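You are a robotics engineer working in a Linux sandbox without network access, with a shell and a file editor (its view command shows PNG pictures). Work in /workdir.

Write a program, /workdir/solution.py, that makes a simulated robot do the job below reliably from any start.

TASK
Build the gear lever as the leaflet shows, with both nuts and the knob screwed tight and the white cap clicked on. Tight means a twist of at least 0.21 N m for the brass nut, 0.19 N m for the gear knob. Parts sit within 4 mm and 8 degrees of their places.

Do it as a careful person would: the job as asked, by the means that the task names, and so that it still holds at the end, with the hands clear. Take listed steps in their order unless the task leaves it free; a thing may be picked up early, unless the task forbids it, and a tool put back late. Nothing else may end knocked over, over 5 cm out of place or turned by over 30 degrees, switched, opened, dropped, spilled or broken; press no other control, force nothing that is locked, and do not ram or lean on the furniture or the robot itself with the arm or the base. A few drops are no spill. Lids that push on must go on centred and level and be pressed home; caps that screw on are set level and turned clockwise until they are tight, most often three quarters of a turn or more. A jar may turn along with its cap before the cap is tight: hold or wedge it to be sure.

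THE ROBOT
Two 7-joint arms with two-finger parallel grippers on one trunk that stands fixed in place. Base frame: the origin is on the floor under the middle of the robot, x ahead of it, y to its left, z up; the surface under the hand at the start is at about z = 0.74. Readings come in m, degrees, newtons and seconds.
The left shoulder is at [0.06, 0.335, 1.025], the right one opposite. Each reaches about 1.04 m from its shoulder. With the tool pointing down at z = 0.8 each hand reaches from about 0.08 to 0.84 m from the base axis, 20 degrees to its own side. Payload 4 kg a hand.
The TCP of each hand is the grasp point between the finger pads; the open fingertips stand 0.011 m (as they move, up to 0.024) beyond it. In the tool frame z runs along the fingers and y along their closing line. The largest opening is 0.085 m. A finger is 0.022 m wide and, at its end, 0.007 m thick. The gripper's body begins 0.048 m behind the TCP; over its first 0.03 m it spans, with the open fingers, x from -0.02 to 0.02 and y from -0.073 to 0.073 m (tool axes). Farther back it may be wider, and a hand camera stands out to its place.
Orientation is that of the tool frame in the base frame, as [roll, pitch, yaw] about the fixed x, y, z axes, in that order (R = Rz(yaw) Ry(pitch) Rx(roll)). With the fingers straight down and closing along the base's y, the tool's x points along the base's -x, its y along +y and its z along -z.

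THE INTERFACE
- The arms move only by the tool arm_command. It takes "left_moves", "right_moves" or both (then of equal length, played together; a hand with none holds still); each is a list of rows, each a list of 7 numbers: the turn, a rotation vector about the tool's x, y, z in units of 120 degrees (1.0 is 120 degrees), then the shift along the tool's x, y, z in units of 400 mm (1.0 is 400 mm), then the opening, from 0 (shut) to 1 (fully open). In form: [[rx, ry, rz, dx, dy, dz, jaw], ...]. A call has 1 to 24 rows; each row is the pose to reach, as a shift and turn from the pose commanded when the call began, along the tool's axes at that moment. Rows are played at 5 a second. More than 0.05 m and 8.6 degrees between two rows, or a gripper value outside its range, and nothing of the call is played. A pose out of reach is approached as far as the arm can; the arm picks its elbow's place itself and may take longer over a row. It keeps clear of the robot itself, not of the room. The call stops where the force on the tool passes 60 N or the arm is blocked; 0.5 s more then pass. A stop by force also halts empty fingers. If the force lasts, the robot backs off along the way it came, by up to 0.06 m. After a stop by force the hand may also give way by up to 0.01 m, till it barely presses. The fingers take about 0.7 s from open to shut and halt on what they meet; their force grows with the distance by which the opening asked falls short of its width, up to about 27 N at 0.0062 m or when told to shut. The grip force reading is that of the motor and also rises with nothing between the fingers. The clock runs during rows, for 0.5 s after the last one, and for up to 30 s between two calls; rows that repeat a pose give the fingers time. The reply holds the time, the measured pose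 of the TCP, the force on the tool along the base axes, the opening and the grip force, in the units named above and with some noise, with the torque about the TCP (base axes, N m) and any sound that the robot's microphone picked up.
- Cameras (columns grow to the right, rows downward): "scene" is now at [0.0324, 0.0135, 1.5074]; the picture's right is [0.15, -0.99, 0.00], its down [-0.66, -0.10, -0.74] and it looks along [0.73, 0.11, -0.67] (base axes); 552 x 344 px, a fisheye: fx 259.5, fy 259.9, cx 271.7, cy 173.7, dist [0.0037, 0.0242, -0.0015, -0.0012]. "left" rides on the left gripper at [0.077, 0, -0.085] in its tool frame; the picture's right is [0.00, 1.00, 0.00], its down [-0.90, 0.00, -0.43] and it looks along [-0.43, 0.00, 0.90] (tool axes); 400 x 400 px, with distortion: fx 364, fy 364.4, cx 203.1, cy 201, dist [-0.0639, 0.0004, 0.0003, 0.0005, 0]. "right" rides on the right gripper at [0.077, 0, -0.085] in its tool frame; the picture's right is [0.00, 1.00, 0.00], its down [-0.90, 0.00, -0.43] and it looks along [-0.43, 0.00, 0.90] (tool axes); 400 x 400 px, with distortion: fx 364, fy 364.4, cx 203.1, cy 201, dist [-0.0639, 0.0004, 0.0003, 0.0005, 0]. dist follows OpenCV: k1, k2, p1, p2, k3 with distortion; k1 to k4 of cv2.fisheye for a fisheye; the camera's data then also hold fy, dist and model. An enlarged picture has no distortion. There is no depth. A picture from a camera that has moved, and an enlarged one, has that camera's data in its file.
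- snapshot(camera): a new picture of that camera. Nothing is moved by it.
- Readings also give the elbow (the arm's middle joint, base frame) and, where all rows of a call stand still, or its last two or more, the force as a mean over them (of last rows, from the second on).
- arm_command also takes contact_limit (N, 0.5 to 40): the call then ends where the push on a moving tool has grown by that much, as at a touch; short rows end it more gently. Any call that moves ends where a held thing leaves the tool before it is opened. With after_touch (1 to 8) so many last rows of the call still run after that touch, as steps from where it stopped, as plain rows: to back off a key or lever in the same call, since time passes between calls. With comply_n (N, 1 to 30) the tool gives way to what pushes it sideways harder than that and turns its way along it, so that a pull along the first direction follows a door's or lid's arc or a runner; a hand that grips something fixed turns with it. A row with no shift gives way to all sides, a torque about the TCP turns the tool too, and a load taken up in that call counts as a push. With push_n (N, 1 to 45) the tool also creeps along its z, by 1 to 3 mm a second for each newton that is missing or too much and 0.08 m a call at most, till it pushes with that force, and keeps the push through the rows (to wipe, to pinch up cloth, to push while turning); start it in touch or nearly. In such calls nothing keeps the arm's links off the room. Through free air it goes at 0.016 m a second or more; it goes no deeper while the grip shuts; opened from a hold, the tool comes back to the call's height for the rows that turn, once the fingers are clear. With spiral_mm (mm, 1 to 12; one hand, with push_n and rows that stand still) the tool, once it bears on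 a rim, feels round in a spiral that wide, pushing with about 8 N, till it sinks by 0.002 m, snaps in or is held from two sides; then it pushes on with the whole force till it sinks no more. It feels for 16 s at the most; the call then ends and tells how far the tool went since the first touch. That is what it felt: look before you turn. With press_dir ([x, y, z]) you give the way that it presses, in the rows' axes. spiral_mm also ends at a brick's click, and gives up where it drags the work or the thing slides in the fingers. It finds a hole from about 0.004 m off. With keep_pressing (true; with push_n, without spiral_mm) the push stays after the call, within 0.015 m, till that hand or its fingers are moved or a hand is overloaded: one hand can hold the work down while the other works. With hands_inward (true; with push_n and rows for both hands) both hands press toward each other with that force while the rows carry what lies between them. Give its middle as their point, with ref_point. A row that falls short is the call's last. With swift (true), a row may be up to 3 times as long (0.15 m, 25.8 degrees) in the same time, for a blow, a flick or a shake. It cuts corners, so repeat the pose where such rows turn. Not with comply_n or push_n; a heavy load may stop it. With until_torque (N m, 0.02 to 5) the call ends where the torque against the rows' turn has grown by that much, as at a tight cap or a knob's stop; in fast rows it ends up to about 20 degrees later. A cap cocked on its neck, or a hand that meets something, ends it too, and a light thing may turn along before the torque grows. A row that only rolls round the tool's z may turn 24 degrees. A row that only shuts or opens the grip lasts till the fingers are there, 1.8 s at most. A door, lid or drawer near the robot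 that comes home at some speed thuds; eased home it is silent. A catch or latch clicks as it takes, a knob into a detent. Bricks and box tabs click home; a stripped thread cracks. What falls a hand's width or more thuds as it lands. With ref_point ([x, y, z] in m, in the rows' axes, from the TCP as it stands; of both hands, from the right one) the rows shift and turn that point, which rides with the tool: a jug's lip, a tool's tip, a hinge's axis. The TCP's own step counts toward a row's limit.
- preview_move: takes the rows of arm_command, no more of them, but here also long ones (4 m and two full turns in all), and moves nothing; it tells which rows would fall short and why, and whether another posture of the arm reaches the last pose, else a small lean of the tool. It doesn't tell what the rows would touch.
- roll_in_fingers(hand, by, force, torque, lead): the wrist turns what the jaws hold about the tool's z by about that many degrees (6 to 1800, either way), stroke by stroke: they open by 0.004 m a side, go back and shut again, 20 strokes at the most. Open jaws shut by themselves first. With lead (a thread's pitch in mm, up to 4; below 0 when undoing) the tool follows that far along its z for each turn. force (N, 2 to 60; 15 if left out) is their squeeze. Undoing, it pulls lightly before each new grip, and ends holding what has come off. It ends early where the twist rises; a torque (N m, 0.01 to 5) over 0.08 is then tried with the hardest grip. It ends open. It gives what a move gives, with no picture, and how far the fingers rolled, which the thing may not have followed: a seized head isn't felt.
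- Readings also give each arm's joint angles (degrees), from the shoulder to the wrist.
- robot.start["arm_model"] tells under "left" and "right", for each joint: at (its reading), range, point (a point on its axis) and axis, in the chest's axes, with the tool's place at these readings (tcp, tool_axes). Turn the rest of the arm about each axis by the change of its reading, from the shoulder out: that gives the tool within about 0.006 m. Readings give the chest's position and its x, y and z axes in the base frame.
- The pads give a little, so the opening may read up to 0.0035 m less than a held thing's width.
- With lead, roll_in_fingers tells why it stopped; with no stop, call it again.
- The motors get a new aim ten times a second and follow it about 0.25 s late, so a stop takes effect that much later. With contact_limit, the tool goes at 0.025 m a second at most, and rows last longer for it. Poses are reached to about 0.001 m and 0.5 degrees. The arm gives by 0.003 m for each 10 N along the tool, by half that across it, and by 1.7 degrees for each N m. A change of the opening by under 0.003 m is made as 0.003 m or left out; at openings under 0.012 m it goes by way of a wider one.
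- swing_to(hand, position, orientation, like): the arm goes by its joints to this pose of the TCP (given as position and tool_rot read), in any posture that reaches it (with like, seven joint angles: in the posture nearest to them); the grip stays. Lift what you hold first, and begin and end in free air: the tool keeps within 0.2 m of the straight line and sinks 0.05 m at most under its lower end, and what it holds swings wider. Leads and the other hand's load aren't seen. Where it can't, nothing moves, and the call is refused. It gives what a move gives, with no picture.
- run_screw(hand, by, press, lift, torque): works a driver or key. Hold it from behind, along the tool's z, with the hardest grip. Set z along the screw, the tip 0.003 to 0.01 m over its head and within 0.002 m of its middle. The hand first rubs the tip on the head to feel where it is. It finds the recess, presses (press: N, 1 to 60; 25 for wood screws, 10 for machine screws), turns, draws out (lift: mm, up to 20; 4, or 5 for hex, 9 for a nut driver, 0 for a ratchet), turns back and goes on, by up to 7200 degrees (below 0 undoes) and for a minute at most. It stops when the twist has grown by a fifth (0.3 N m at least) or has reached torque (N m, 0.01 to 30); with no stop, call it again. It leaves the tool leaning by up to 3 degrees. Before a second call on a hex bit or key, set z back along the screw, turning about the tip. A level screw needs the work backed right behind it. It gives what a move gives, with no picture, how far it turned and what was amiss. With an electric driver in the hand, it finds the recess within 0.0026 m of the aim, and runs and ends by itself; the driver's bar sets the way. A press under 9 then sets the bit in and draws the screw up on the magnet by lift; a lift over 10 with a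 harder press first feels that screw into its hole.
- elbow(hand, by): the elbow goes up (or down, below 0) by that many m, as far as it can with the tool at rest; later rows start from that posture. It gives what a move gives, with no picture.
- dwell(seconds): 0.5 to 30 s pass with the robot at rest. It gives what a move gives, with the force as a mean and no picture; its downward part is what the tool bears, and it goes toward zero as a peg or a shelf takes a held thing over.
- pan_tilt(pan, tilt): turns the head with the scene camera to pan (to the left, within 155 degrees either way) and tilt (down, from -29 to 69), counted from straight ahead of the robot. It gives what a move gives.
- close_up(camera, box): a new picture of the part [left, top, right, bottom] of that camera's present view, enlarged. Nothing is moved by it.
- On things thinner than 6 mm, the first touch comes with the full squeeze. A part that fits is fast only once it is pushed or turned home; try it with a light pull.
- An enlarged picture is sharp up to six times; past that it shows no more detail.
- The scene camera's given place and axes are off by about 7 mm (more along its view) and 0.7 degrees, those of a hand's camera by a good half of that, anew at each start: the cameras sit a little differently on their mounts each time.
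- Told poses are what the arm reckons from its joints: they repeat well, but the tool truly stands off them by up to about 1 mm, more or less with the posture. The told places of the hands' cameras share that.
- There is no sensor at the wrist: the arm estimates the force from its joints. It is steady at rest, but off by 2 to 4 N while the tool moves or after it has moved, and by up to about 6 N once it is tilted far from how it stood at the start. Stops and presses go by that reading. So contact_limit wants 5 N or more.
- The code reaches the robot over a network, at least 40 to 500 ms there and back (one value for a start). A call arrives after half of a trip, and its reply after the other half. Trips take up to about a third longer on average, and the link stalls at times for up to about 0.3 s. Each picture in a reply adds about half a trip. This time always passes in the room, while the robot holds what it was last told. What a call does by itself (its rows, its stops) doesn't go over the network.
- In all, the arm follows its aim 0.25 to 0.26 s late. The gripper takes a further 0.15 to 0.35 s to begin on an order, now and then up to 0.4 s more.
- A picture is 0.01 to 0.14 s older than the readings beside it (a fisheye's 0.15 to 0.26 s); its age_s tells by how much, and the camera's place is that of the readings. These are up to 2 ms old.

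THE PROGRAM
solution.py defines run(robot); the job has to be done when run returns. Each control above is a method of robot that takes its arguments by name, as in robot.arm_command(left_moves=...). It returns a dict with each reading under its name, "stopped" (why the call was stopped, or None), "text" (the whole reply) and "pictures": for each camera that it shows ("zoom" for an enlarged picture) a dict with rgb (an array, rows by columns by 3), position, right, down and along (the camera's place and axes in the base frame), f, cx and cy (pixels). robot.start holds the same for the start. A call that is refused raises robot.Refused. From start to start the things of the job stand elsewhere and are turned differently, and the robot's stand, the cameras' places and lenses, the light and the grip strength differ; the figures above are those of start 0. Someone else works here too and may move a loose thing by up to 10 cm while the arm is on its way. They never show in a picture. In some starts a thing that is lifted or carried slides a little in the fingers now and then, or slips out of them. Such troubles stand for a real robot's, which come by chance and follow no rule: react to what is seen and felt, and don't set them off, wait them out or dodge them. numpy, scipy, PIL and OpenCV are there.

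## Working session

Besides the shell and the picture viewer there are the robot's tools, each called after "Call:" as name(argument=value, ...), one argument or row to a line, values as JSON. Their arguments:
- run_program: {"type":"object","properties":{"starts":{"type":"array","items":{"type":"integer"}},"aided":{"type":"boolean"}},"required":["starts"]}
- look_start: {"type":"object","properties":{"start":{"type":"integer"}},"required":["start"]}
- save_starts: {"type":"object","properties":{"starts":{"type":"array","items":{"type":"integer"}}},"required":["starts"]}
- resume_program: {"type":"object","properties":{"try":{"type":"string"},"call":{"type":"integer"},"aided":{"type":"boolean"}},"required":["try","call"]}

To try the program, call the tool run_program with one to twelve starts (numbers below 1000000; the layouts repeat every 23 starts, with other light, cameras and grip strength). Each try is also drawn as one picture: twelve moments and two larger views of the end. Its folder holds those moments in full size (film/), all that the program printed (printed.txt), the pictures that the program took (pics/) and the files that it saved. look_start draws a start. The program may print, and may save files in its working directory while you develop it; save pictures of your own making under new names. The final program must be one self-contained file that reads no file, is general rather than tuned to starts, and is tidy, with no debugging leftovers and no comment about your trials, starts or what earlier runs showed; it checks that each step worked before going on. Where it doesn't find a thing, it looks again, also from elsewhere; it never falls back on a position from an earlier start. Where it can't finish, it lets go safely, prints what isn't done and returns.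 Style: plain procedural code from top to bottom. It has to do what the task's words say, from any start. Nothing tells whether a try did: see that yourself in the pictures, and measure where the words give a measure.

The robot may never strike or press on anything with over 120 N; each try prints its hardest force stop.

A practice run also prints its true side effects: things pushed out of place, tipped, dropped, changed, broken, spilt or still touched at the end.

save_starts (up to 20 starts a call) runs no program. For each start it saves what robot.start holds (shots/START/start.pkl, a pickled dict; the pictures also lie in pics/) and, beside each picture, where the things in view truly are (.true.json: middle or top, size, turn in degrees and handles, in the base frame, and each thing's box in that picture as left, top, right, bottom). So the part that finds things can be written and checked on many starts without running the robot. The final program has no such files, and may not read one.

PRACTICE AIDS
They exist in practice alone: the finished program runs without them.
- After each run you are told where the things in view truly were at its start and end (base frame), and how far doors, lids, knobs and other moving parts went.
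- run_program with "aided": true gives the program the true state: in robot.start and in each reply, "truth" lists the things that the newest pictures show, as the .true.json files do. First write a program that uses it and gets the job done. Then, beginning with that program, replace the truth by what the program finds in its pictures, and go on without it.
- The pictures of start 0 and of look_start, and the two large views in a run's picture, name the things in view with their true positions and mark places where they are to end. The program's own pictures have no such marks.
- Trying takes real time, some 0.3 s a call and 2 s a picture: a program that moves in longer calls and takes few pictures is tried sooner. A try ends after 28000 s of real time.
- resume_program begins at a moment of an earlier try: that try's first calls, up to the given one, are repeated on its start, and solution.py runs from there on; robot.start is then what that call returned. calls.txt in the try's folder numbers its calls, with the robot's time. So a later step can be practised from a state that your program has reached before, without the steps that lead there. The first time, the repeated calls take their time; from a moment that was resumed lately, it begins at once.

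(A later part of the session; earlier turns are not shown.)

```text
truly, at the end (base frame, m): lever housing middle [0.678, -0.061, 0.792], turned 175.0 degrees; gear lever middle [0.732, 0.174, 0.762], turned 158.0 degrees; cream ball seat middle [0.663, 0.123, 0.759], turned -94.0 degrees; blue ball seat middle [0.668, 0.198, 0.759], turned -94.0 degrees; rubber cushion middle [0.756, 0.286, 0.754], turned -150.0 degrees; cover plate middle [0.663, 0.278, 0.763], turned 169.0 degrees; cover spacer middle [0.796, 0.103, 0.768], turned -175.0 degrees; lever boot middle [0.83, -0.367, 0.764], turned 47.0 degrees; reverse collar middle [0.741, -0.349, 0.758], turned -161.0 degrees; collar spring middle [0.665, -0.286, 0.759], turned 12.0 degrees; brass nut middle [0.637, -0.243, 0.757], turned 33.0 degrees; brass nut middle [0.633, -0.345, 0.757], turned -90.0 degrees; gear knob middle [0.784, -0.24, 0.77], turned 151.0 degrees; gate cap middle [0.739, -0.411, 0.755], turned -52.0 degrees; blue work t-shirt middle [0.754, 0.507, 0.788], its own corners (two of the hem, then the upper outer ends) [[0.77, 0.531, 0.811], [0.664, 0.481, 0.745], [0.74, 0.524, 0.745], [0.818, 0.39, 0.745]], the middle of its top edge [0.769, 0.462, 0.75], 13% lying open; second yellow parts board middle [0.708, -0.355, 0.751], turned -90.0 degrees
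left 0 (array([ 11.06198134,  38.35274515, -35.62769534,  89.62037649,
        49.25003143,  29.07825403, -38.96157489]), np.float64(0.0025000000000000005)) [0.6278, -0.0295, 0.9444] [179.8, -35.1, -32.7] F[-0.2, -0.9, -1.8] w0.0852 g0.0 q[25.4, 34.4, -10.4, 90.1, 14.9, 21.3, -11.6]
left -100.0 (array([  13.09144178,   43.89986515,  -31.28565366,   70.19584289,
         27.19363213,   52.2024524 , -113.74800919]), np.float64(0.0025000000000000005)) [0.6478, 0.0049, 0.9388] [160.4, 3.4, 67.0] F[0.1, -0.4, -1.3] w0.0852 g0.1 q[35.5, 40.8, 13.9, 71.1, -14.5, 49.8, -86.4]
left 100.0 (array([ 20.88217735,  43.89986515, -31.28565366,  70.19584289,
        30.373789  ,  53.04208942,  76.99884227]), np.float64(0.0025000000000000005)) [0.6061, -0.0607, 0.9388] [-160.2, 3.7, -132.2] F[-1.5, -0.2, -2.1] w0.0852 g0.0 q[20.5, 44.4, -31.4, 70.3, 31.0, 52.5, 77.2]
left 0 (None, inf) [0.6816, -0.0713, 0.9506] [-177.7, -7.5, -50.8] F[-1.5, -0.9, -1.3] w0.0852 g0.0 q[32.6, 71.2, -14.8, 1.6, 14.6, 99.4, 17.6]
right 0 (array([ -3.31664816,  33.0480597 , -40.76589931, 101.46784286,
        57.76622618,  26.09631625, -49.39682569]), np.float64(0.0025000000000000005)) [0.6253, -0.086, 0.9449] [179.7, -35.1, 24.5] F[-1.0, 1.4, -2.0] w0.0852 g0.0 q[0.6, 32.0, -33.1, 100.9, 49.9, 22.4, -41.9]
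right 100.0 (array([  -1.33729162,   37.51867872,  -35.68406584,   84.10370212,
         29.60191059,   46.52363607, -118.0443563 ]), np.float64(0.0025000000000000005)) [0.6382, -0.12, 0.9385] [-160.4, 3.5, -75.7] F[-1.2, -0.4, -2.0] w0.0852 g0.0 q[7.7, 35.0, -18.8, 83.8, 14.2, 43.3, -106.4]
right -100.0 (array([  7.33670312,  37.51867872, -35.68406584,  84.10370212,
        33.31546987,  47.70063343,  71.27500575]), np.float64(0.0025000000000000005)) [0.6067, -0.0508, 0.9386] [160.1, 3.4, 123.4] F[0.8, 0.9, -2.4] w0.0852 g0.0 q[-4.3, 47.7, -61.3, 83.6, 56.5, 58.2, 57.4]
right 0 (array([ 18.79594385,  59.97348519, -24.64701091,  27.30003536,
        21.76124915,  89.83073044,  -5.93036505]), np.float64(0.6921789983936186)) [0.7009, -0.0506, 0.9537] [-179.8, -5.0, 24.0] F[-0.7, 0.5, -0.4] w0.0852 g0.0 q[15.5, 62.1, -40.7, 27.6, 36.0, 91.1, -9.1]

start 3: the program ran to its end; ended at 74 s after 73 calls; force stops 0; side effects: none; picture: runs/006_start3/film.png
truly, at the start (base frame, m): lever housing middle [0.645, 0.041, 0.792], turned -159.0 degrees; gear lever middle [0.74, 0.369, 0.826], turned -85.0 degrees; cream ball seat middle [0.665, 0.381, 0.759], turned 74.0 degrees; blue ball seat middle [0.665, 0.174, 0.759], turned 28.0 degrees; rubber cushion middle [0.596, 0.351, 0.754], turned -85.0 degrees; cover plate middle [0.745, 0.271, 0.765], turned -4.0 degrees; cover spacer middle [0.652, 0.252, 0.768], turned 175.0 degrees; lever boot middle [0.577, -0.235, 0.766], turned 47.0 degrees; reverse collar middle [0.603, -0.32, 0.758], turned -125.0 degrees; collar spring middle [0.752, -0.325, 0.759], turned -3.0 degrees; brass nut middle [0.606, -0.12, 0.754], turned 0.0 degrees; brass nut middle [0.782, -0.222, 0.752], turned -29.0 degrees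; gear knob middle [0.761, -0.099, 0.76], turned -85.0 degrees; gate cap middle [0.768, -0.281, 0.755], turned -141.0 degrees; second yellow parts board middle [0.658, -0.255, 0.751], turned -90.0 degrees; first yellow parts board middle [0.672, 0.283, 0.755], turned -85.0 degrees
truly, at the end (base frame, m): lever housing middle [0.645, 0.041, 0.792], turned -159.0 degrees; gear lever middle [0.74, 0.369, 0.826], turned -85.0 degrees; cream ball seat middle [0.665, 0.381, 0.759], turned 74.0 degrees; blue ball seat middle [0.665, 0.174, 0.759], turned 28.0 degrees; rubber cushion middle [0.596, 0.351, 0.754], turned -85.0 degrees; cover plate middle [0.745, 0.271, 0.765], turned -4.0 degrees; cover spacer middle [0.652, 0.252, 0.768], turned 175.0 degrees; cover spacer middle [0.605, 0.424, 0.748], turned 3.0 degrees; lever boot middle [0.577, -0.235, 0.766], turned 47.0 degrees; reverse collar middle [0.603, -0.32, 0.758], turned -125.0 degrees; collar spring middle [0.752, -0.325, 0.759], turned -3.0 degrees; brass nut middle [0.606, -0.12, 0.754], turned 0.0 degrees; brass nut middle [0.782, -0.222, 0.752], turned -29.0 degrees; gear knob middle [0.761, -0.099, 0.76], turned -85.0 degrees; gate cap middle [0.768, -0.281, 0.755], turned -141.0 degrees; folded work t-shirt middle [0.687, -0.544, 0.769], turned -89.0 degrees
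left 0 (array([ -2.91461063,  31.21793439, -43.02240456, 105.53958478,
        60.96016744,  25.2956962 , -53.31170823]), np.float64(0.0025000000000000005)) [0.5926, 0.0673, 0.9451] [179.6, -35.0, -26.3] F[-1.7, -0.5, 0.8] w0.0852 g0.1 q[8.2, 27.7, -24.7, 105.2, 39.6, 17.4, -35.1]
left -100.0 (array([  -0.88295253,   35.37241738,  -37.58615118,   88.71711842,
         30.48344624,   44.75590385, -119.55259102]), np.float64(0.0025000000000000005)) [0.6086, 0.1026, 0.9385] [160.5, 3.2, 72.4] F[-0.4, -0.2, 0.5] w0.0852 g0.0 q[16.3, 31.4, -8.1, 88.5, 4.4, 40.7, -98.2]
left 100.0 (array([  8.16788107,  35.37241738, -37.58615118,  88.71711842,
        34.41339699,  46.07267484,  69.1808805 ]), np.float64(0.0025000000000000005)) [0.5732, 0.0337, 0.9392] [-160.1, 3.3, -126.1] F[-0.8, -0.5, -0.4] w0.0852 g0.0 q[-0.4, 41.8, -54.1, 88.2, 49.3, 52.2, 59.6]
left 0 (array([ 19.11672764,  55.0979765 , -26.01788073,  38.58048911,
        21.81201742,  84.34645544,  -8.35134534]), np.float64(0.02626682572746205)) [0.6675, 0.0296, 0.9534] [-179.8, -5.3, -26.5] F[-1.4, -1.3, 0.1] w0.0852 g0.1 q[17.2, 55.9, -31.6, 39.5, 26.9, 84.0, -10.2]
right 0 (array([  7.50547499,  34.7671446 , -38.89914437,  97.63768442,
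        54.86852525,  26.9578207 , -45.85266822]), np.float64(0.0025000000000000005)) [0.596, 0.0093, 0.9438] [-179.6, -35.0, 32.6] F[0.7, 0.7, 0.3] w0.0852 g0.0 q[23.7, 30.5, -12.0, 97.8, 17.7, 17.9, -14.6]
right 100.0 (array([   9.4699901 ,   39.55638571,  -34.0985506 ,   79.69501745,
         28.79433499,   48.27005063, -116.63906067]), np.float64(0.0025000000000000005)) [0.615, -0.0236, 0.9396] [-160.1, 3.4, -66.7] F[0.1, -0.8, 0.9] w0.0852 g0.1 q[35.1, 35.6, 12.0, 80.7, -12.9, 44.7, -86.1]
right -100.0 (array([ 17.82701532,  39.55638571, -34.0985506 ,  79.69501745,
        32.32071985,  49.3277661 ,  73.18291971]), np.float64(0.0025000000000000005)) [0.5736, 0.0403, 0.9385] [160.3, 3.6, 132.0] F[0.3, 1.7, 0.5] w0.0852 g0.1 q[16.5, 40.7, -36.1, 79.4, 34.8, 49.7, 72.1]
right 0 (None, inf) [0.665, 0.0543, 0.9529] [-180.0, -4.9, 32.9] F[-0.8, 1.5, -0.6] w0.0852 g0.0 q[30.8, 65.8, -14.8, 13.5, 13.8, 96.2, -1.3]

start 4: the program ran to its end; ended at 67 s after 73 calls; force stops 0; side effects: none; picture: runs/006_start4/film.png
truly, at the start (base frame, m): lever housing middle [0.629, -0.05, 0.792], turned 151.0 degrees; gear lever middle [0.664, 0.339, 0.761], turned 105.0 degrees; cream ball seat middle [0.605, 0.212, 0.759], turned -160.0 degrees; blue ball seat middle [0.544, 0.229, 0.759], turned -85.0 degrees; rubber cushion middle [0.58, 0.338, 0.754], turned -128.0 degrees; cover plate middle [0.722, 0.13, 0.76], turned 84.0 degrees; cover spacer middle [0.592, 0.132, 0.768], turned 120.0 degrees; cover spacer middle [0.718, 0.321, 0.768], turned 146.0 degrees; lever boot middle [0.611, -0.191, 0.766], turned -148.0 degrees; reverse collar middle [0.652, -0.306, 0.758], turned 170.0 degrees; collar spring middle [0.521, -0.368, 0.759], turned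 -67.0 degrees; brass nut middle [0.564, -0.296, 0.757], turned -49.0 degrees; brass nut middle [0.676, -0.227, 0.757], turned -177.0 degrees; gear knob middle [0.702, -0.374, 0.77], turned -34.0 degrees; gate cap middle [0.64, -0.37, 0.755], turned 87.0 degrees; second yellow parts board middle [0.608, -0.305, 0.751], turned -90.0 degrees
truly, at the end (base frame, m): lever housing middle [0.629, -0.05, 0.792], turned 151.0 degrees; gear lever middle [0.664, 0.339, 0.761], turned 105.0 degrees; cream ball seat middle [0.605, 0.212, 0.759], turned -160.0 degrees; blue ball seat middle [0.544, 0.229, 0.759], turned -85.0 degrees; rubber cushion middle [0.58, 0.338, 0.754], turned -128.0 degrees; cover plate middle [0.722, 0.13, 0.76], turned 84.0 degrees; cover spacer middle [0.592, 0.132, 0.768], turned 120.0 degrees; lever boot middle [0.611, -0.191, 0.766], turned -148.0 degrees; reverse collar middle [0.652, -0.306, 0.758], turned 170.0 degrees; collar spring middle [0.521, -0.368, 0.759], turned -67.0 degrees; brass nut middle [0.564, -0.296, 0.757], turned -49.0 degrees; brass nut middle [0.676, -0.227, 0.757], turned -177.0 degrees; gear knob middle [0.702, -0.374, 0.77], turned -34.0 degrees; gate cap middle [0.64, -0.37, 0.755], turned 87.0 degrees; blue work t-shirt middle [0.654, 0.557, 0.788], its own corners (two of the hem, then the upper outer ends) [[0.67, 0.581, 0.811], [0.564, 0.531, 0.745], [0.64, 0.574, 0.745], [0.718, 0.44, 0.745]], the middle of its top edge [0.669, 0.512, 0.75], 13% lying open; folded work t-shirt middle [0.637, -0.594, 0.769], turned -89.0 degrees
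left 0 (array([  8.00747208,  34.01613449, -39.68742518,  99.31181729,
        56.12027223,  26.56862809, -47.38350611]), np.float64(0.0025000000000000005)) [0.5802, -0.0161, 0.9449] [179.8, -35.1, -34.1] F[2.3, -0.4, 2.5] w0.0851 g0.1 q[30.1, 28.8, -4.4, 99.9, 5.3, 16.4, -3.7]
left -100.0 (array([   9.97463045,   38.66325608,  -34.7695326 ,   81.6309383 ,
         29.1443277 ,   47.49659954, -117.25146808]), np.float64(0.0025000000000000005)) [0.601, 0.0159, 0.9381] [160.1, 3.3, 65.4] F[0.8, -0.2, 1.7] w0.0851 g0.0 q[42.6, 35.5, 22.4, 83.0, -21.8, 45.1, -79.4]
left 100.0 (array([ 18.46607137,  38.66325608, -34.7695326 ,  81.6309383 ,
        32.75066685,  48.60510447,  72.35619487]), np.float64(0.0025000000000000005)) [0.557, -0.0481, 0.9392] [-160.5, 3.5, -133.6] F[2.0, 0.0, 1.8] w0.0851 g0.1 q[22.3, 37.6, -26.8, 81.3, 25.9, 46.7, 77.8]
left 0 (None, inf) [0.6502, -0.0645, 0.9539] [179.9, -5.1, -34.0] F[-0.8, 0.2, 1.0] w0.0851 g0.0 q[32.7, 61.8, -5.5, 21.5, 4.9, 91.7, -0.7]
right 0 (array([ -5.20296497,  29.68732637, -45.16707614, 108.94398874,
        63.68763653,  24.72016808, -56.67308875]), np.float64(0.024886553630712183)) [0.5768, -0.0768, 0.9448] [-179.9, -35.2, 26.5] F[-1.8, 1.2, -0.4] w0.0851 g0.1 q[-0.9, 28.4, -37.2, 108.4, 57.3, 20.5, -50.9]
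right 100.0 (array([  -3.09420126,   33.59159937,  -39.38149354,   92.52417748,
         31.23203087,   43.34712127, -120.82031338]), np.float64(0.0025000000000000005)) [0.5916, -0.1118, 0.9386] [-160.6, 3.5, -72.7] F[-1.2, 1.1, -0.9] w0.0851 g0.1 q[5.3, 31.2, -24.3, 92.0, 17.7, 40.3, -109.2]
right -100.0 (array([  6.30830935,  33.59159937, -39.38149354,  92.52417748,
        35.35805579,  44.79251371,  67.37652452]), np.float64(0.0025000000000000005)) [0.5582, -0.0421, 0.9384] [160.2, 3.5, 125.8] F[0.8, 0.1, -1.8] w0.0851 g0.0 q[-6.2, 46.5, -67.3, 91.5, 60.4, 58.7, 51.0]
right 0 (array([ 17.21643936,  51.74262791, -27.16736765,  46.17589479,
        21.94270039,  80.75876926, -10.00414199]), np.float64(0.0025000000000000005)) [0.6507, -0.0391, 0.9539] [179.7, -5.0, 26.6] F[0.7, 2.0, 0.2] w0.0851 g0.1 q[11.8, 55.5, -45.3, 46.3, 37.6, 83.7, -16.2]

start 5: the program ran to its end; ended at 75 s after 73 calls; force stops 0; side effects: none; picture: runs/006_start5/film.png
truly, at the start (base frame, m): lever housing middle [0.634, 0.072, 0.792], turned -24.0 degrees; gear lever middle [0.718, 0.414, 0.826], turned -93.0 degrees; cream ball seat middle [0.566, 0.267, 0.759], turned -93.0 degrees; blue ball seat middle [0.638, 0.442, 0.759], turned -75.0 degrees; rubber cushion middle [0.573, 0.417, 0.754], turned -93.0 degrees; cover plate middle [0.708, 0.297, 0.766], turned -93.0 degrees; cover spacer middle [0.601, 0.36, 0.768], turned 49.0 degrees; cover spacer middle [0.645, 0.377, 0.768], turned -77.0 degrees; lever boot middle [0.64, -0.158, 0.766], turned -134.0 degrees; reverse collar middle [0.706, -0.212, 0.758], turned -7.0 degrees; brass nut middle [0.597, -0.086, 0.757], turned 61.0 degrees; gear knob middle [0.744, -0.103, 0.77], turned 42.0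 degrees; first yellow parts board middle [0.64, 0.338, 0.755], turned -93.0 degrees; folded work t-shirt middle [0.687, -0.494, 0.769], turned -89.0 degrees; folded work t-shirt middle [0.704, -0.489, 0.749], turned -91.0 degrees
truly, at the end (base frame, m): lever housing middle [0.634, 0.072, 0.792], turned -24.0 degrees; gear lever middle [0.718, 0.414, 0.826], turned -93.0 degrees; cream ball seat middle [0.566, 0.267, 0.759], turned -93.0 degrees; blue ball seat middle [0.638, 0.442, 0.759], turned -75.0 degrees; rubber cushion middle [0.573, 0.417, 0.754], turned -93.0 degrees; cover plate middle [0.708, 0.297, 0.766], turned -93.0 degrees; cover spacer middle [0.601, 0.36, 0.768], turned 49.0 degrees; lever boot middle [0.64, -0.158, 0.766], turned -134.0 degrees; reverse collar middle [0.706, -0.212, 0.758], turned -7.0 degrees; brass nut middle [0.597, -0.086, 0.757], turned 61.0 degrees; gear knob middle [0.744, -0.103, 0.77], turned 42.0 degrees; gate cap middle [0.769, -0.248, 0.753], turned -82.0 degrees; folded work t-shirt middle [0.687, -0.494, 0.769], turned -89.0 degrees; first yellow parts board middle [0.64, 0.338, 0.755], turned -93.0 degrees; folded work t-shirt middle [0.704, -0.489, 0.749], turned -91.0 degrees; blue work t-shirt middle [0.704, 0.657, 0.788], its own corners (two of the hem, then the upper outer ends) [[0.72, 0.681, 0.811], [0.614, 0.631, 0.745], [0.69, 0.674, 0.745], [0.768, 0.54, 0.745]], the middle of its top edge [0.719, 0.612, 0.75], 13% lying open
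left 0 (array([ -7.82604632,  29.27689838, -45.78843588, 109.8573118 ,
        64.4234949 ,  24.58045095, -57.58442595]), np.float64(0.0360639239841723)) [0.5806, 0.0962, 0.9451] [-179.9, -34.9, -24.5] F[-0.5, 1.4, 0.4] w0.0853 g0.1 q[6.8, 24.9, -23.2, 109.3, 39.8, 15.6, -36.1]
left -100.0 (array([  -5.69069861,   33.11583481,  -39.89959875,   93.5385028 ,
         31.43363133,   42.97988219, -121.16064172]), np.float64(0.0025000000000000005)) [0.5947, 0.1327, 0.9379] [160.1, 3.6, 74.6] F[0.0, 0.9, 0.0] w0.0853 g0.1 q[13.6, 28.5, -8.0, 94.0, 3.3, 37.8, -97.5]
left 100.0 (array([  3.81252124,  33.11583481, -39.89959875,  93.5385028 ,
        35.61479287,  44.46179569,  66.88417514]), np.float64(0.0025000000000000005)) [0.5628, 0.0623, 0.9391] [-160.4, 3.4, -124.0] F[0.6, -0.4, -0.6] w0.0853 g0.0 q[-4.0, 39.5, -54.7, 92.5, 48.8, 50.6, 58.1]
left 0 (array([ 14.75242769,  50.90762648, -27.48388762,  48.04598305,
        21.98578331,  79.88936087, -10.41529501]), np.float64(0.0025000000000000005)) [0.6572, 0.0613, 0.9531] [-180.0, -4.9, -24.6] F[-0.3, 1.1, -0.8] w0.0853 g0.0 q[12.8, 52.3, -32.5, 47.7, 26.2, 80.5, -11.9]
right 0 (array([ 10.92593111,  35.51325418, -38.15454252,  95.97292007,
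        53.64884115,  27.36381896, -44.36041866]), np.float64(0.0025000000000000005)) [0.5844, 0.0375, 0.9453] [180.0, -34.9, 35.6] F[1.1, -2.0, 1.4] w0.0853 g0.1 q[26.5, 31.1, -12.3, 96.3, 18.9, 19.0, -15.5]
right 100.0 (array([  12.89350279,   40.44869339,  -33.46259081,   77.75511742,
         28.45133981,   49.05502087, -116.03307101]), np.float64(0.0025000000000000005)) [0.6077, 0.0064, 0.9388] [-160.2, 3.8, -64.3] F[0.7, -0.7, 1.0] w0.0853 g0.2 q[36.7, 36.7, 10.9, 78.6, -12.5, 45.6, -86.8]
right -100.0 (array([ 21.12281232,  40.44869339, -33.46259081,  77.75511742,
        31.90096276,  50.06417235,  73.99425394]), np.float64(0.0025000000000000005)) [0.5624, 0.0674, 0.9381] [160.2, 3.5, 134.8] F[0.7, -1.3, 1.6] w0.0853 g0.0 q[19.1, 41.7, -36.5, 77.8, 35.1, 50.4, 72.5]
right 0 (None, inf) [0.6528, 0.0863, 0.9526] [179.9, -5.3, 35.7] F[0.2, -0.6, 0.5] w0.0853 g0.0 q[34.8, 70.5, -14.2, 2.3, 14.1, 101.9, 0.4]

start 6: the program ran to its end; ended at 85 s after 73 calls; force stops 0; side effects: none; picture: runs/006_start6/film.png
truly, at the start (base frame, m): lever housing middle [0.599, 0.049, 0.792], turned -12.0 degrees; gear lever middle [0.535, 0.375, 0.761], turned -114.0 degrees; cream ball seat middle [0.543, 0.207, 0.759], turned -90.0 degrees; blue ball seat middle [0.543, 0.282, 0.759], turned -90.0 degrees; rubber cushion middle [0.617, 0.167, 0.754], turned -76.0 degrees; cover plate middle [0.719, 0.292, 0.763], turned 78.0 degrees; cover spacer middle [0.595, 0.252, 0.768], turned 179.0 degrees; cover spacer middle [0.621, 0.373, 0.768], turned -92.0 degrees; lever boot middle [0.69, -0.135, 0.766], turned 42.0 degrees; reverse collar middle [0.598, -0.142, 0.758], turned 81.0 degrees; collar spring middle [0.712, -0.326, 0.759], turned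 -125.0 degrees; brass nut middle [0.537, -0.173, 0.757], turned -89.0 degrees; brass nut middle [0.561, -0.303, 0.757], turned -119.0 degrees; gear knob middle [0.68, -0.266, 0.77], turned 35.0 degrees; gate cap middle [0.621, -0.332, 0.755], turned -89.0 degrees; first yellow parts board middle [0.613, 0.282, 0.755], turned -90.0 degrees
truly, at the end (base frame, m): lever housing middle [0.599, 0.049, 0.792], turned -12.0 degrees; gear lever middle [0.535, 0.375, 0.761], turned -114.0 degrees; cream ball seat middle [0.543, 0.207, 0.759], turned -90.0 degrees; blue ball seat middle [0.543, 0.282, 0.759], turned -90.0 degrees; rubber cushion middle [0.617, 0.167, 0.754], turned -76.0 degrees; cover plate middle [0.719, 0.292, 0.763], turned 78.0 degrees; lever boot middle [0.69, -0.135, 0.766], turned 42.0 degrees; reverse collar middle [0.598, -0.142, 0.758], turned 81.0 degrees; collar spring middle [0.712, -0.326, 0.759], turned -125.0 degrees; brass nut middle [0.537, -0.173, 0.757], turned -89.0 degrees; brass nut middle [0.561, -0.303, 0.757], turned -119.0 degrees; gear knob middle [0.68, -0.266, 0.77], turned 35.0 degrees; gate cap middle [0.621, -0.332, 0.755], turned -89.0 degrees; folded work t-shirt middle [0.637, -0.544, 0.769], turned -89.0 degrees; blue work t-shirt middle [0.654, 0.607, 0.788], its own corners (two of the hem, then the upper outer ends) [[0.67, 0.631, 0.811], [0.564, 0.581, 0.745], [0.64, 0.624, 0.745], [0.718, 0.49, 0.745]], the middle of its top edge [0.669, 0.562, 0.75], 13% lying open; folded work t-shirt middle [0.654, -0.539, 0.749], turned -91.0 degrees
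left 0 (array([-13.57031959,  31.81566746, -59.39231168, 113.66083381,
        74.54688801,  30.70521922, -66.36210412]), np.float64(0.03999999999999997)) [0.5465, 0.0768, 0.9448] [179.7, -34.9, -27.7] F[1.1, 1.2, 0.0] w0.0853 g0.0 q[16.7, 21.3, -13.3, 113.6, 23.1, 11.4, -21.1]
left -100.0 (array([  -5.07492248,   31.14353973,  -42.24846088,   97.73363983,
         32.27088471,   41.49950921, -122.5739369 ]), np.float64(0.0025000000000000005)) [0.5641, 0.1114, 0.939] [160.5, 3.3, 71.6] F[2.4, 1.0, 1.0] w0.0853 g0.0 q[26.2, 25.7, 5.6, 97.9, -7.5, 37.0, -88.5]
left 100.0 (array([  4.88031039,  31.14353973, -42.24846088,  97.73363983,
        36.69420349,  43.14364859,  64.79687818]), np.float64(0.0025000000000000005)) [0.5272, 0.0436, 0.938] [-160.2, 3.5, -127.8] F[1.3, 0.5, -1.0] w0.0853 g0.1 q[3.4, 32.7, -44.0, 97.4, 39.0, 43.2, 64.3]
left 0 (array([ 16.12259181,  47.63466177, -28.85927045,  55.30183908,
        22.19041897,  76.57197356, -12.02988502]), np.float64(0.0025000000000000005)) [0.621, 0.0371, 0.9536] [179.9, -4.9, -27.7] F[0.7, -1.4, -0.5] w0.0853 g0.1 q[19.4, 46.5, -19.0, 55.5, 14.5, 75.0, -7.7]
right 0 (array([  6.67941457,  31.81966179, -42.2464889 , 104.20123462,
        59.89992103,  25.54548092, -52.01030951]), np.float64(0.0025000000000000005)) [0.5508, 0.0143, 0.9452] [-179.9, -34.8, 35.4] F[2.4, -0.1, 0.1] w0.0853 g0.0 q[25.7, 26.7, -12.5, 104.3, 20.6, 15.6, -18.0]
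right 100.0 (array([   8.68940908,   36.07581325,  -36.93372674,   87.20837388,
         30.19156882,   45.32695994, -119.05553437]), np.float64(0.0025000000000000005)) [0.572, -0.0175, 0.938] [-160.3, 3.4, -64.0] F[0.5, -0.4, 0.4] w0.0853 g0.0 q[35.7, 31.6, 8.5, 88.1, -10.0, 41.1, -87.5]
right -100.0 (array([ 17.61145137,  36.07581325, -36.93372674,  87.20837388,
        34.04830621,  46.59619453,  69.87684571]), np.float64(0.0025000000000000005)) [0.5268, 0.0445, 0.9387] [160.0, 3.4, 135.1] F[2.0, -1.0, 0.4] w0.0853 g0.1 q[15.8, 37.2, -39.2, 87.4, 36.4, 46.4, 69.0]
right 0 (array([ 28.6584438 ,  56.56073283, -25.57229733,  35.22747897,
        21.77824587,  85.95780401,  -7.62871911]), np.float64(0.14390864324327993)) [0.619, 0.0643, 0.9541] [-179.8, -4.9, 35.3] F[0.2, -2.1, 0.1] w0.0853 g0.0 q[30.2, 55.8, -17.5, 35.8, 14.7, 84.7, -5.1]

start 7: the program ran to its end; ended at 88 s after 73 calls; force stops 0; side effects: none; picture: runs/006_start7/film.png
truly, at the start (base frame, m): lever housing middle [0.602, -0.124, 0.792], turned 103.0 degrees; gear lever middle [0.757, 0.282, 0.752], turned 31.0 degrees; cream ball seat middle [0.534, 0.061, 0.759], turned -92.0 degrees; blue ball seat middle [0.611, 0.229, 0.759], turned -16.0 degrees; rubber cushion middle [0.514, 0.233, 0.754], turned -77.0 degrees; cover plate middle [0.675, 0.094, 0.766], turned -92.0 degrees; cover spacer middle [0.622, 0.032, 0.768], turned -150.0 degrees; cover spacer middle [0.62, 0.094, 0.768], turned -144.0 degrees; lever boot middle [0.583, -0.29, 0.766], turned 85.0 degrees; reverse collar middle [0.581, -0.433, 0.758], turned -87.0 degrees; collar spring middle [0.691, -0.436, 0.759], turned -175.0 degrees; brass nut middle [0.704, -0.288, 0.757], turned -126.0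 degrees; brass nut middle [0.54, -0.35, 0.757], turned 101.0 degrees; gear knob middle [0.686, -0.365, 0.77], turned -90.0 degrees; gate cap middle [0.643, -0.464, 0.755], turned -57.0 degrees; second yellow parts board middle [0.608, -0.405, 0.751], turned -90.0 degrees
truly, at the end (base frame, m): lever housing middle [0.602, -0.124, 0.792], turned 103.0 degrees; gear lever middle [0.757, 0.282, 0.752], turned 31.0 degrees; cream ball seat middle [0.534, 0.061, 0.759], turned -92.0 degrees; blue ball seat middle [0.611, 0.229, 0.759], turned -16.0 degrees; rubber cushion middle [0.514, 0.233, 0.754], turned -77.0 degrees; cover plate middle [0.675, 0.094, 0.766], turned -92.0 degrees; lever boot middle [0.583, -0.29, 0.766], turned 85.0 degrees; reverse collar middle [0.581, -0.433, 0.758], turned -87.0 degrees; collar spring middle [0.691, -0.436, 0.759], turned -175.0 degrees; brass nut middle [0.704, -0.288, 0.757], turned -126.0 degrees; brass nut middle [0.54, -0.35, 0.757], turned 101.0 degrees; gear knob middle [0.686, -0.365, 0.77], turned -90.0 degrees; gate cap middle [0.643, -0.464, 0.755], turned -57.0 degrees; blue work t-shirt middle [0.654, 0.458, 0.788], its own corners (two of the hem, then the upper outer ends) [[0.67, 0.482, 0.81], [0.564, 0.432, 0.745], [0.64, 0.474, 0.745], [0.718, 0.34, 0.745]], the middle of its top edge [0.669, 0.412, 0.75], 13% lying open; second yellow parts board middle [0.608, -0.405, 0.751], turned -90.0 degrees; wash basket middle [0.648, 0.451, 0.76], turned -90.0 degrees
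left 0 (array([ 16.48184203,  36.11763931, -37.57768541,  94.62312518,
        52.67941804,  27.70657612, -43.17341158]), np.float64(0.0025000000000000005)) [0.5567, -0.0857, 0.9452] [179.6, -35.2, -40.3] F[0.8, -0.4, -1.8] w0.0851 g0.0 q[30.2, 32.0, -13.8, 95.1, 20.3, 19.3, -16.4]
left -100.0 (array([  18.45595148,   41.17551223,  -32.96833054,   76.17064982,
         28.17714834,   49.703302  , -115.54396178]), np.float64(0.0025000000000000005)) [0.5813, -0.0553, 0.9389] [160.2, 3.2, 59.4] F[0.3, -0.8, -0.6] w0.0851 g0.1 q[40.5, 37.4, 8.4, 77.1, -9.3, 46.1, -89.3]
left 100.0 (array([ 26.58582791,  41.17551223, -32.96833054,  76.17064982,
        31.56647355,  50.67441926,  74.64445738]), np.float64(0.0025000000000000005)) [0.5306, -0.1146, 0.9387] [-160.7, 3.4, -139.8] F[0.8, 0.0, -1.1] w0.0851 g0.0 q[24.2, 43.1, -37.6, 75.4, 35.7, 52.3, 72.7]
left 0 (None, inf) [0.6169, -0.1392, 0.9523] [-179.9, -5.9, -43.7] F[0.4, -0.7, -1.4] w0.0851 g0.0 q[39.6, 70.6, -16.2, 2.4, 15.8, 101.2, 3.3]
right 0 (array([-24.46486964,  29.92483565, -63.63994697, 118.61724556,
        77.36008939,  30.46087715, -70.60810999]), np.float64(0.06093514469048984)) [0.5479, -0.145, 0.9447] [-179.6, -35.3, 21.0] F[0.9, -0.9, 0.2] w0.0851 g0.0 q[23.4, 17.5, 4.1, 119.2, -15.5, 8.4, 15.9]
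right 100.0 (array([ -15.84572444,   28.59740621,  -45.86468765,  103.1376926 ,
         33.33411845,   39.69089899, -124.38561817]), np.float64(0.0025000000000000005)) [0.5592, -0.1817, 0.9388] [-160.2, 3.5, -78.1] F[1.3, 0.1, -0.7] w0.0851 g0.2 q[44.0, 25.6, 40.4, 104.6, -33.2, 39.6, -65.0]
right -100.0 (array([ -5.20944027,  28.59740621, -45.86468765, 103.1376926 ,
        38.10712884,  41.57421472,  61.99256848]), np.float64(0.0025000000000000005)) [0.5314, -0.1107, 0.938] [160.5, 3.3, 120.8] F[1.7, 3.1, -0.2] w0.0851 g0.1 q[19.4, 22.9, -8.5, 103.2, 8.9, 34.7, 88.3]
right 0 (array([  6.83063427,  43.71697105, -30.83904563,  63.83638307,
        22.49875174,  72.79395089, -13.97440904]), np.float64(0.0025000000000000005)) [0.6253, -0.1146, 0.9535] [179.8, -4.8, 21.2] F[0.8, 1.7, -1.4] w0.0851 g0.0 q[28.7, 41.1, 16.1, 64.5, -11.3, 70.9, 7.7]

start 8: the program ran to its end; ended at 78 s after 73 calls; force stops 0; side effects: none; picture: runs/006_start8/film.png
truly, at the start (base frame, m): lever housing middle [0.644, 0.043, 0.792], turned -17.0 degrees; gear lever middle [0.697, 0.275, 0.764], turned 172.0 degrees; cream ball seat middle [0.573, 0.207, 0.759], turned -94.0 degrees; blue ball seat middle [0.578, 0.282, 0.759], turned -94.0 degrees; rubber cushion middle [0.664, 0.33, 0.754], turned 93.0 degrees; cover plate middle [0.708, 0.174, 0.762], turned 179.0 degrees; cover spacer middle [0.621, 0.328, 0.768], turned 81.0 degrees; cover spacer middle [0.637, 0.425, 0.748], turned 177.0 degrees; lever boot middle [0.616, -0.235, 0.766], turned -167.0 degrees; reverse collar middle [0.736, -0.15, 0.758], turned 89.0 degrees; collar spring middle [0.583, -0.33, 0.759], turned -90.0 degrees; brass nut middle [0.678, -0.125, 0.752], turned 93.0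 degrees; brass nut middle [0.657, -0.332, 0.757], turned 176.0 degrees; gear knob middle [0.696, -0.258, 0.77], turned -45.0 degrees; gate cap middle [0.758, -0.328, 0.755], turned -92.0 degrees; second yellow parts board middle [0.658, -0.255, 0.751], turned -90.0 degrees
truly, at the end (base frame, m): lever housing middle [0.644, 0.043, 0.792], turned -17.0 degrees; gear lever middle [0.697, 0.275, 0.764], turned 172.0 degrees; cream ball seat middle [0.573, 0.207, 0.759], turned -94.0 degrees; blue ball seat middle [0.578, 0.282, 0.759], turned -94.0 degrees; rubber cushion middle [0.664, 0.33, 0.754], turned 93.0 degrees; cover plate middle [0.708, 0.174, 0.762], turned 179.0 degrees; cover spacer middle [0.637, 0.425, 0.748], turned 177.0 degrees; lever boot middle [0.616, -0.235, 0.766], turned -167.0 degrees; reverse collar middle [0.736, -0.15, 0.758], turned 89.0 degrees; collar spring middle [0.583, -0.33, 0.759], turned -90.0 degrees; brass nut middle [0.678, -0.125, 0.752], turned 93.0 degrees; brass nut middle [0.657, -0.332, 0.757], turned 176.0 degrees; gear knob middle [0.696, -0.258, 0.77], turned -45.0 degrees; gate cap middle [0.758, -0.328, 0.755], turned -92.0 degrees; folded work t-shirt middle [0.687, -0.544, 0.769], turned -89.0 degrees; blue work t-shirt middle [0.704, 0.607, 0.788], its own corners (two of the hem, then the upper outer ends) [[0.72, 0.631, 0.811], [0.614, 0.581, 0.745], [0.69, 0.624, 0.745], [0.768, 0.489, 0.745]], the middle of its top edge [0.719, 0.561, 0.75], 13% lying open
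left 0 (array([ -3.24045206,  31.06668988, -43.22307319, 105.87595237,
        61.22794259,  25.23499762, -53.64077649]), np.float64(0.0025000000000000005)) [0.5919, 0.0693, 0.9452] [-179.8, -35.2, -26.8] F[-0.3, -0.2, 1.0] w0.0851 g0.1 q[23.1, 25.2, -3.7, 106.3, 5.7, 13.5, -4.3]
left -100.0 (array([  -1.20261817,   35.19593465,  -37.75462191,   89.09519692,
         30.55706878,   44.61391105, -119.67767325]), np.float64(0.0025000000000000005)) [0.6068, 0.1045, 0.938] [160.4, 3.5, 72.9] F[-1.7, -2.6, 0.1] w0.0851 g0.0 q[35.8, 31.5, 22.6, 90.1, -21.8, 42.2, -77.9]
left 100.0 (array([  7.88138885,  35.19593465, -37.75462191,  89.09519692,
        34.50575397,  45.94288811,  69.00477811]), np.float64(0.0025000000000000005)) [0.5728, 0.0353, 0.9385] [-160.1, 3.4, -126.1] F[0.1, -0.1, 0.0] w0.0851 g0.1 q[13.3, 33.6, -27.4, 89.0, 25.8, 42.6, 76.3]
left 0 (array([ 18.81373699,  54.74548488, -26.13003835,  39.38462184,
        21.82235621,  83.96246576,  -8.52519875]), np.float64(0.012118788906597016)) [0.666, 0.032, 0.9536] [180.0, -4.9, -26.4] F[0.6, -0.6, 0.4] w0.0851 g0.0 q[24.7, 52.9, -4.4, 40.4, 3.7, 81.9, -1.2]
right 0 (array([  7.71290693,  34.78907705, -38.87672218,  97.58877046,
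        54.83232331,  26.96948201, -45.80838883]), np.float64(0.0025000000000000005)) [0.5945, 0.0107, 0.9458] [-179.8, -35.1, 32.8] F[-0.2, -0.9, -0.1] w0.0851 g0.0 q[22.6, 30.5, -14.1, 97.8, 21.7, 18.3, -18.2]
right 100.0 (array([   9.67743187,   39.58254219,  -34.07943152,   79.63823519,
         28.78418376,   48.29288778, -116.62121254]), np.float64(0.0025000000000000005)) [0.6139, -0.0225, 0.9387] [-160.3, 3.1, -66.3] F[-1.2, 0.5, -1.6] w0.0851 g0.1 q[32.5, 35.6, 7.2, 80.4, -8.5, 44.6, -89.2]
right -100.0 (array([ 18.03062173,  39.58254219, -34.07943152,  79.63823519,
        32.30827468,  49.34914932,  73.20690965]), np.float64(0.0025000000000000005)) [0.5721, 0.0422, 0.9381] [160.4, 3.2, 132.4] F[-0.4, -0.1, 0.4] w0.0851 g0.1 q[14.5, 42.0, -40.4, 79.1, 37.9, 51.1, 70.3]
right 0 (None, inf) [0.6654, 0.0575, 0.954] [-179.8, -5.2, 32.8] F[-1.4, 1.2, -0.3] w0.0851 g0.0 q[30.6, 66.1, -18.4, 12.9, 17.2, 96.4, -1.9]

start 9: the program ran to its end; ended at 68 s after 73 calls; force stops 0; side effects: none; picture: runs/006_start9/film.png
truly, at the start (base frame, m): lever housing middle [0.642, -0.086, 0.792], turned -90.0 degrees; gear lever middle [0.679, 0.096, 0.756], turned -7.0 degrees; cream ball seat middle [0.588, 0.12, 0.759], turned -90.0 degrees; blue ball seat middle [0.588, 0.195, 0.759], turned -90.0 degrees; rubber cushion middle [0.644, 0.255, 0.754], turned -91.0 degrees; cover plate middle [0.727, 0.122, 0.766], turned -89.0 degrees; cover spacer middle [0.802, 0.085, 0.748], turned 91.0 degrees; cover spacer middle [0.615, 0.048, 0.748], turned -179.0 degrees; lever boot middle [0.639, -0.222, 0.763], turned -160.0 degrees; reverse collar middle [0.766, -0.411, 0.758], turned -170.0 degrees; collar spring middle [0.566, -0.394, 0.759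], turned 143.0 degrees; brass nut middle [0.582, -0.312, 0.757], turned -31.0 degrees; brass nut middle [0.634, -0.373, 0.757], turned -78.0 degrees; gear knob middle [0.75, -0.261, 0.77], turned 102.0 degrees; gate cap middle [0.694, -0.407, 0.755], turned -153.0 degrees; second yellow parts board middle [0.658, -0.355, 0.751], turned -90.0 degrees
truly, at the end (base frame, m): lever housing middle [0.642, -0.086, 0.792], turned -90.0 degrees; gear lever middle [0.679, 0.096, 0.756], turned -7.0 degrees; cream ball seat middle [0.588, 0.12, 0.759], turned -90.0 degrees; blue ball seat middle [0.588, 0.195, 0.759], turned -90.0 degrees; rubber cushion middle [0.644, 0.255, 0.754], turned -91.0 degrees; cover plate middle [0.727, 0.122, 0.766], turned -89.0 degrees; cover spacer middle [0.615, 0.048, 0.748], turned -179.0 degrees; lever boot middle [0.639, -0.222, 0.763], turned -160.0 degrees; reverse collar middle [0.766, -0.411, 0.758], turned -170.0 degrees; collar spring middle [0.566, -0.394, 0.759], turned 143.0 degrees; brass nut middle [0.582, -0.312, 0.757], turned -31.0 degrees; brass nut middle [0.634, -0.373, 0.757], turned -78.0 degrees; gear knob middle [0.75, -0.261, 0.77], turned 102.0 degrees; gate cap middle [0.694, -0.407, 0.755], turned -153.0 degrees; blue work t-shirt middle [0.704, 0.507, 0.788], its own corners (two of the hem, then the upper outer ends) [[0.72, 0.531, 0.811], [0.614, 0.481, 0.745], [0.69, 0.524, 0.745], [0.768, 0.39, 0.745]], the middle of its top edge [0.719, 0.462, 0.75], 13% lying open; second yellow parts board middle [0.658, -0.355, 0.751], turned -90.0 degrees
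left 0 (array([ 12.86233811,  36.86622487, -36.89375865,  92.94960001,
        51.50291392,  28.14798853, -41.73112537]), np.float64(0.0025000000000000005)) [0.5944, -0.0513, 0.944] [-179.8, -35.1, -35.9] F[0.4, -1.0, 0.1] w0.0853 g0.0 q[32.6, 32.3, -4.2, 93.5, 6.6, 19.3, -5.2]
left -100.0 (array([  14.84952217,   42.08118546,  -32.38038626,   74.19072351,
         27.84228312,   50.52210972, -114.94029835]), np.float64(0.0025000000000000005)) [0.6161, -0.0193, 0.9383] [160.3, 3.4, 63.8] F[1.2, -1.1, -0.2] w0.0853 g0.0 q[42.8, 39.3, 21.0, 75.4, -20.8, 48.6, -81.7]
left 100.0 (array([ 22.86097014,  42.08118546, -32.38038626,  74.19072351,
        31.15918181,  51.44764456,  75.44147673]), np.float64(0.0025000000000000005)) [0.5704, -0.0816, 0.9391] [-160.4, 3.5, -135.5] F[0.5, -1.7, 1.3] w0.0853 g0.0 q[25.1, 41.4, -26.8, 74.0, 26.2, 50.0, 79.4]
left 0 (None, inf) [0.6538, -0.098, 0.9521] [-179.3, -6.6, -43.7] F[1.0, -0.7, -2.2] w0.0853 g0.1 q[35.5, 70.3, -6.7, 2.7, 6.5, 100.4, 7.8]
right 0 (array([ -9.06955107,  29.41155391, -45.58225236, 109.55762636,
        64.18196612,  24.62561107, -57.28505083]), np.float64(0.03245111476924328)) [0.5882, -0.1093, 0.9443] [-179.7, -35.3, 22.8] F[2.3, 1.1, -0.3] w0.0853 g0.0 q[4.5, 25.3, -24.1, 109.5, 42.0, 15.0, -38.1]
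right 100.0 (array([  -6.94322135,   33.2718542 ,  -39.72777514,   93.20598775,
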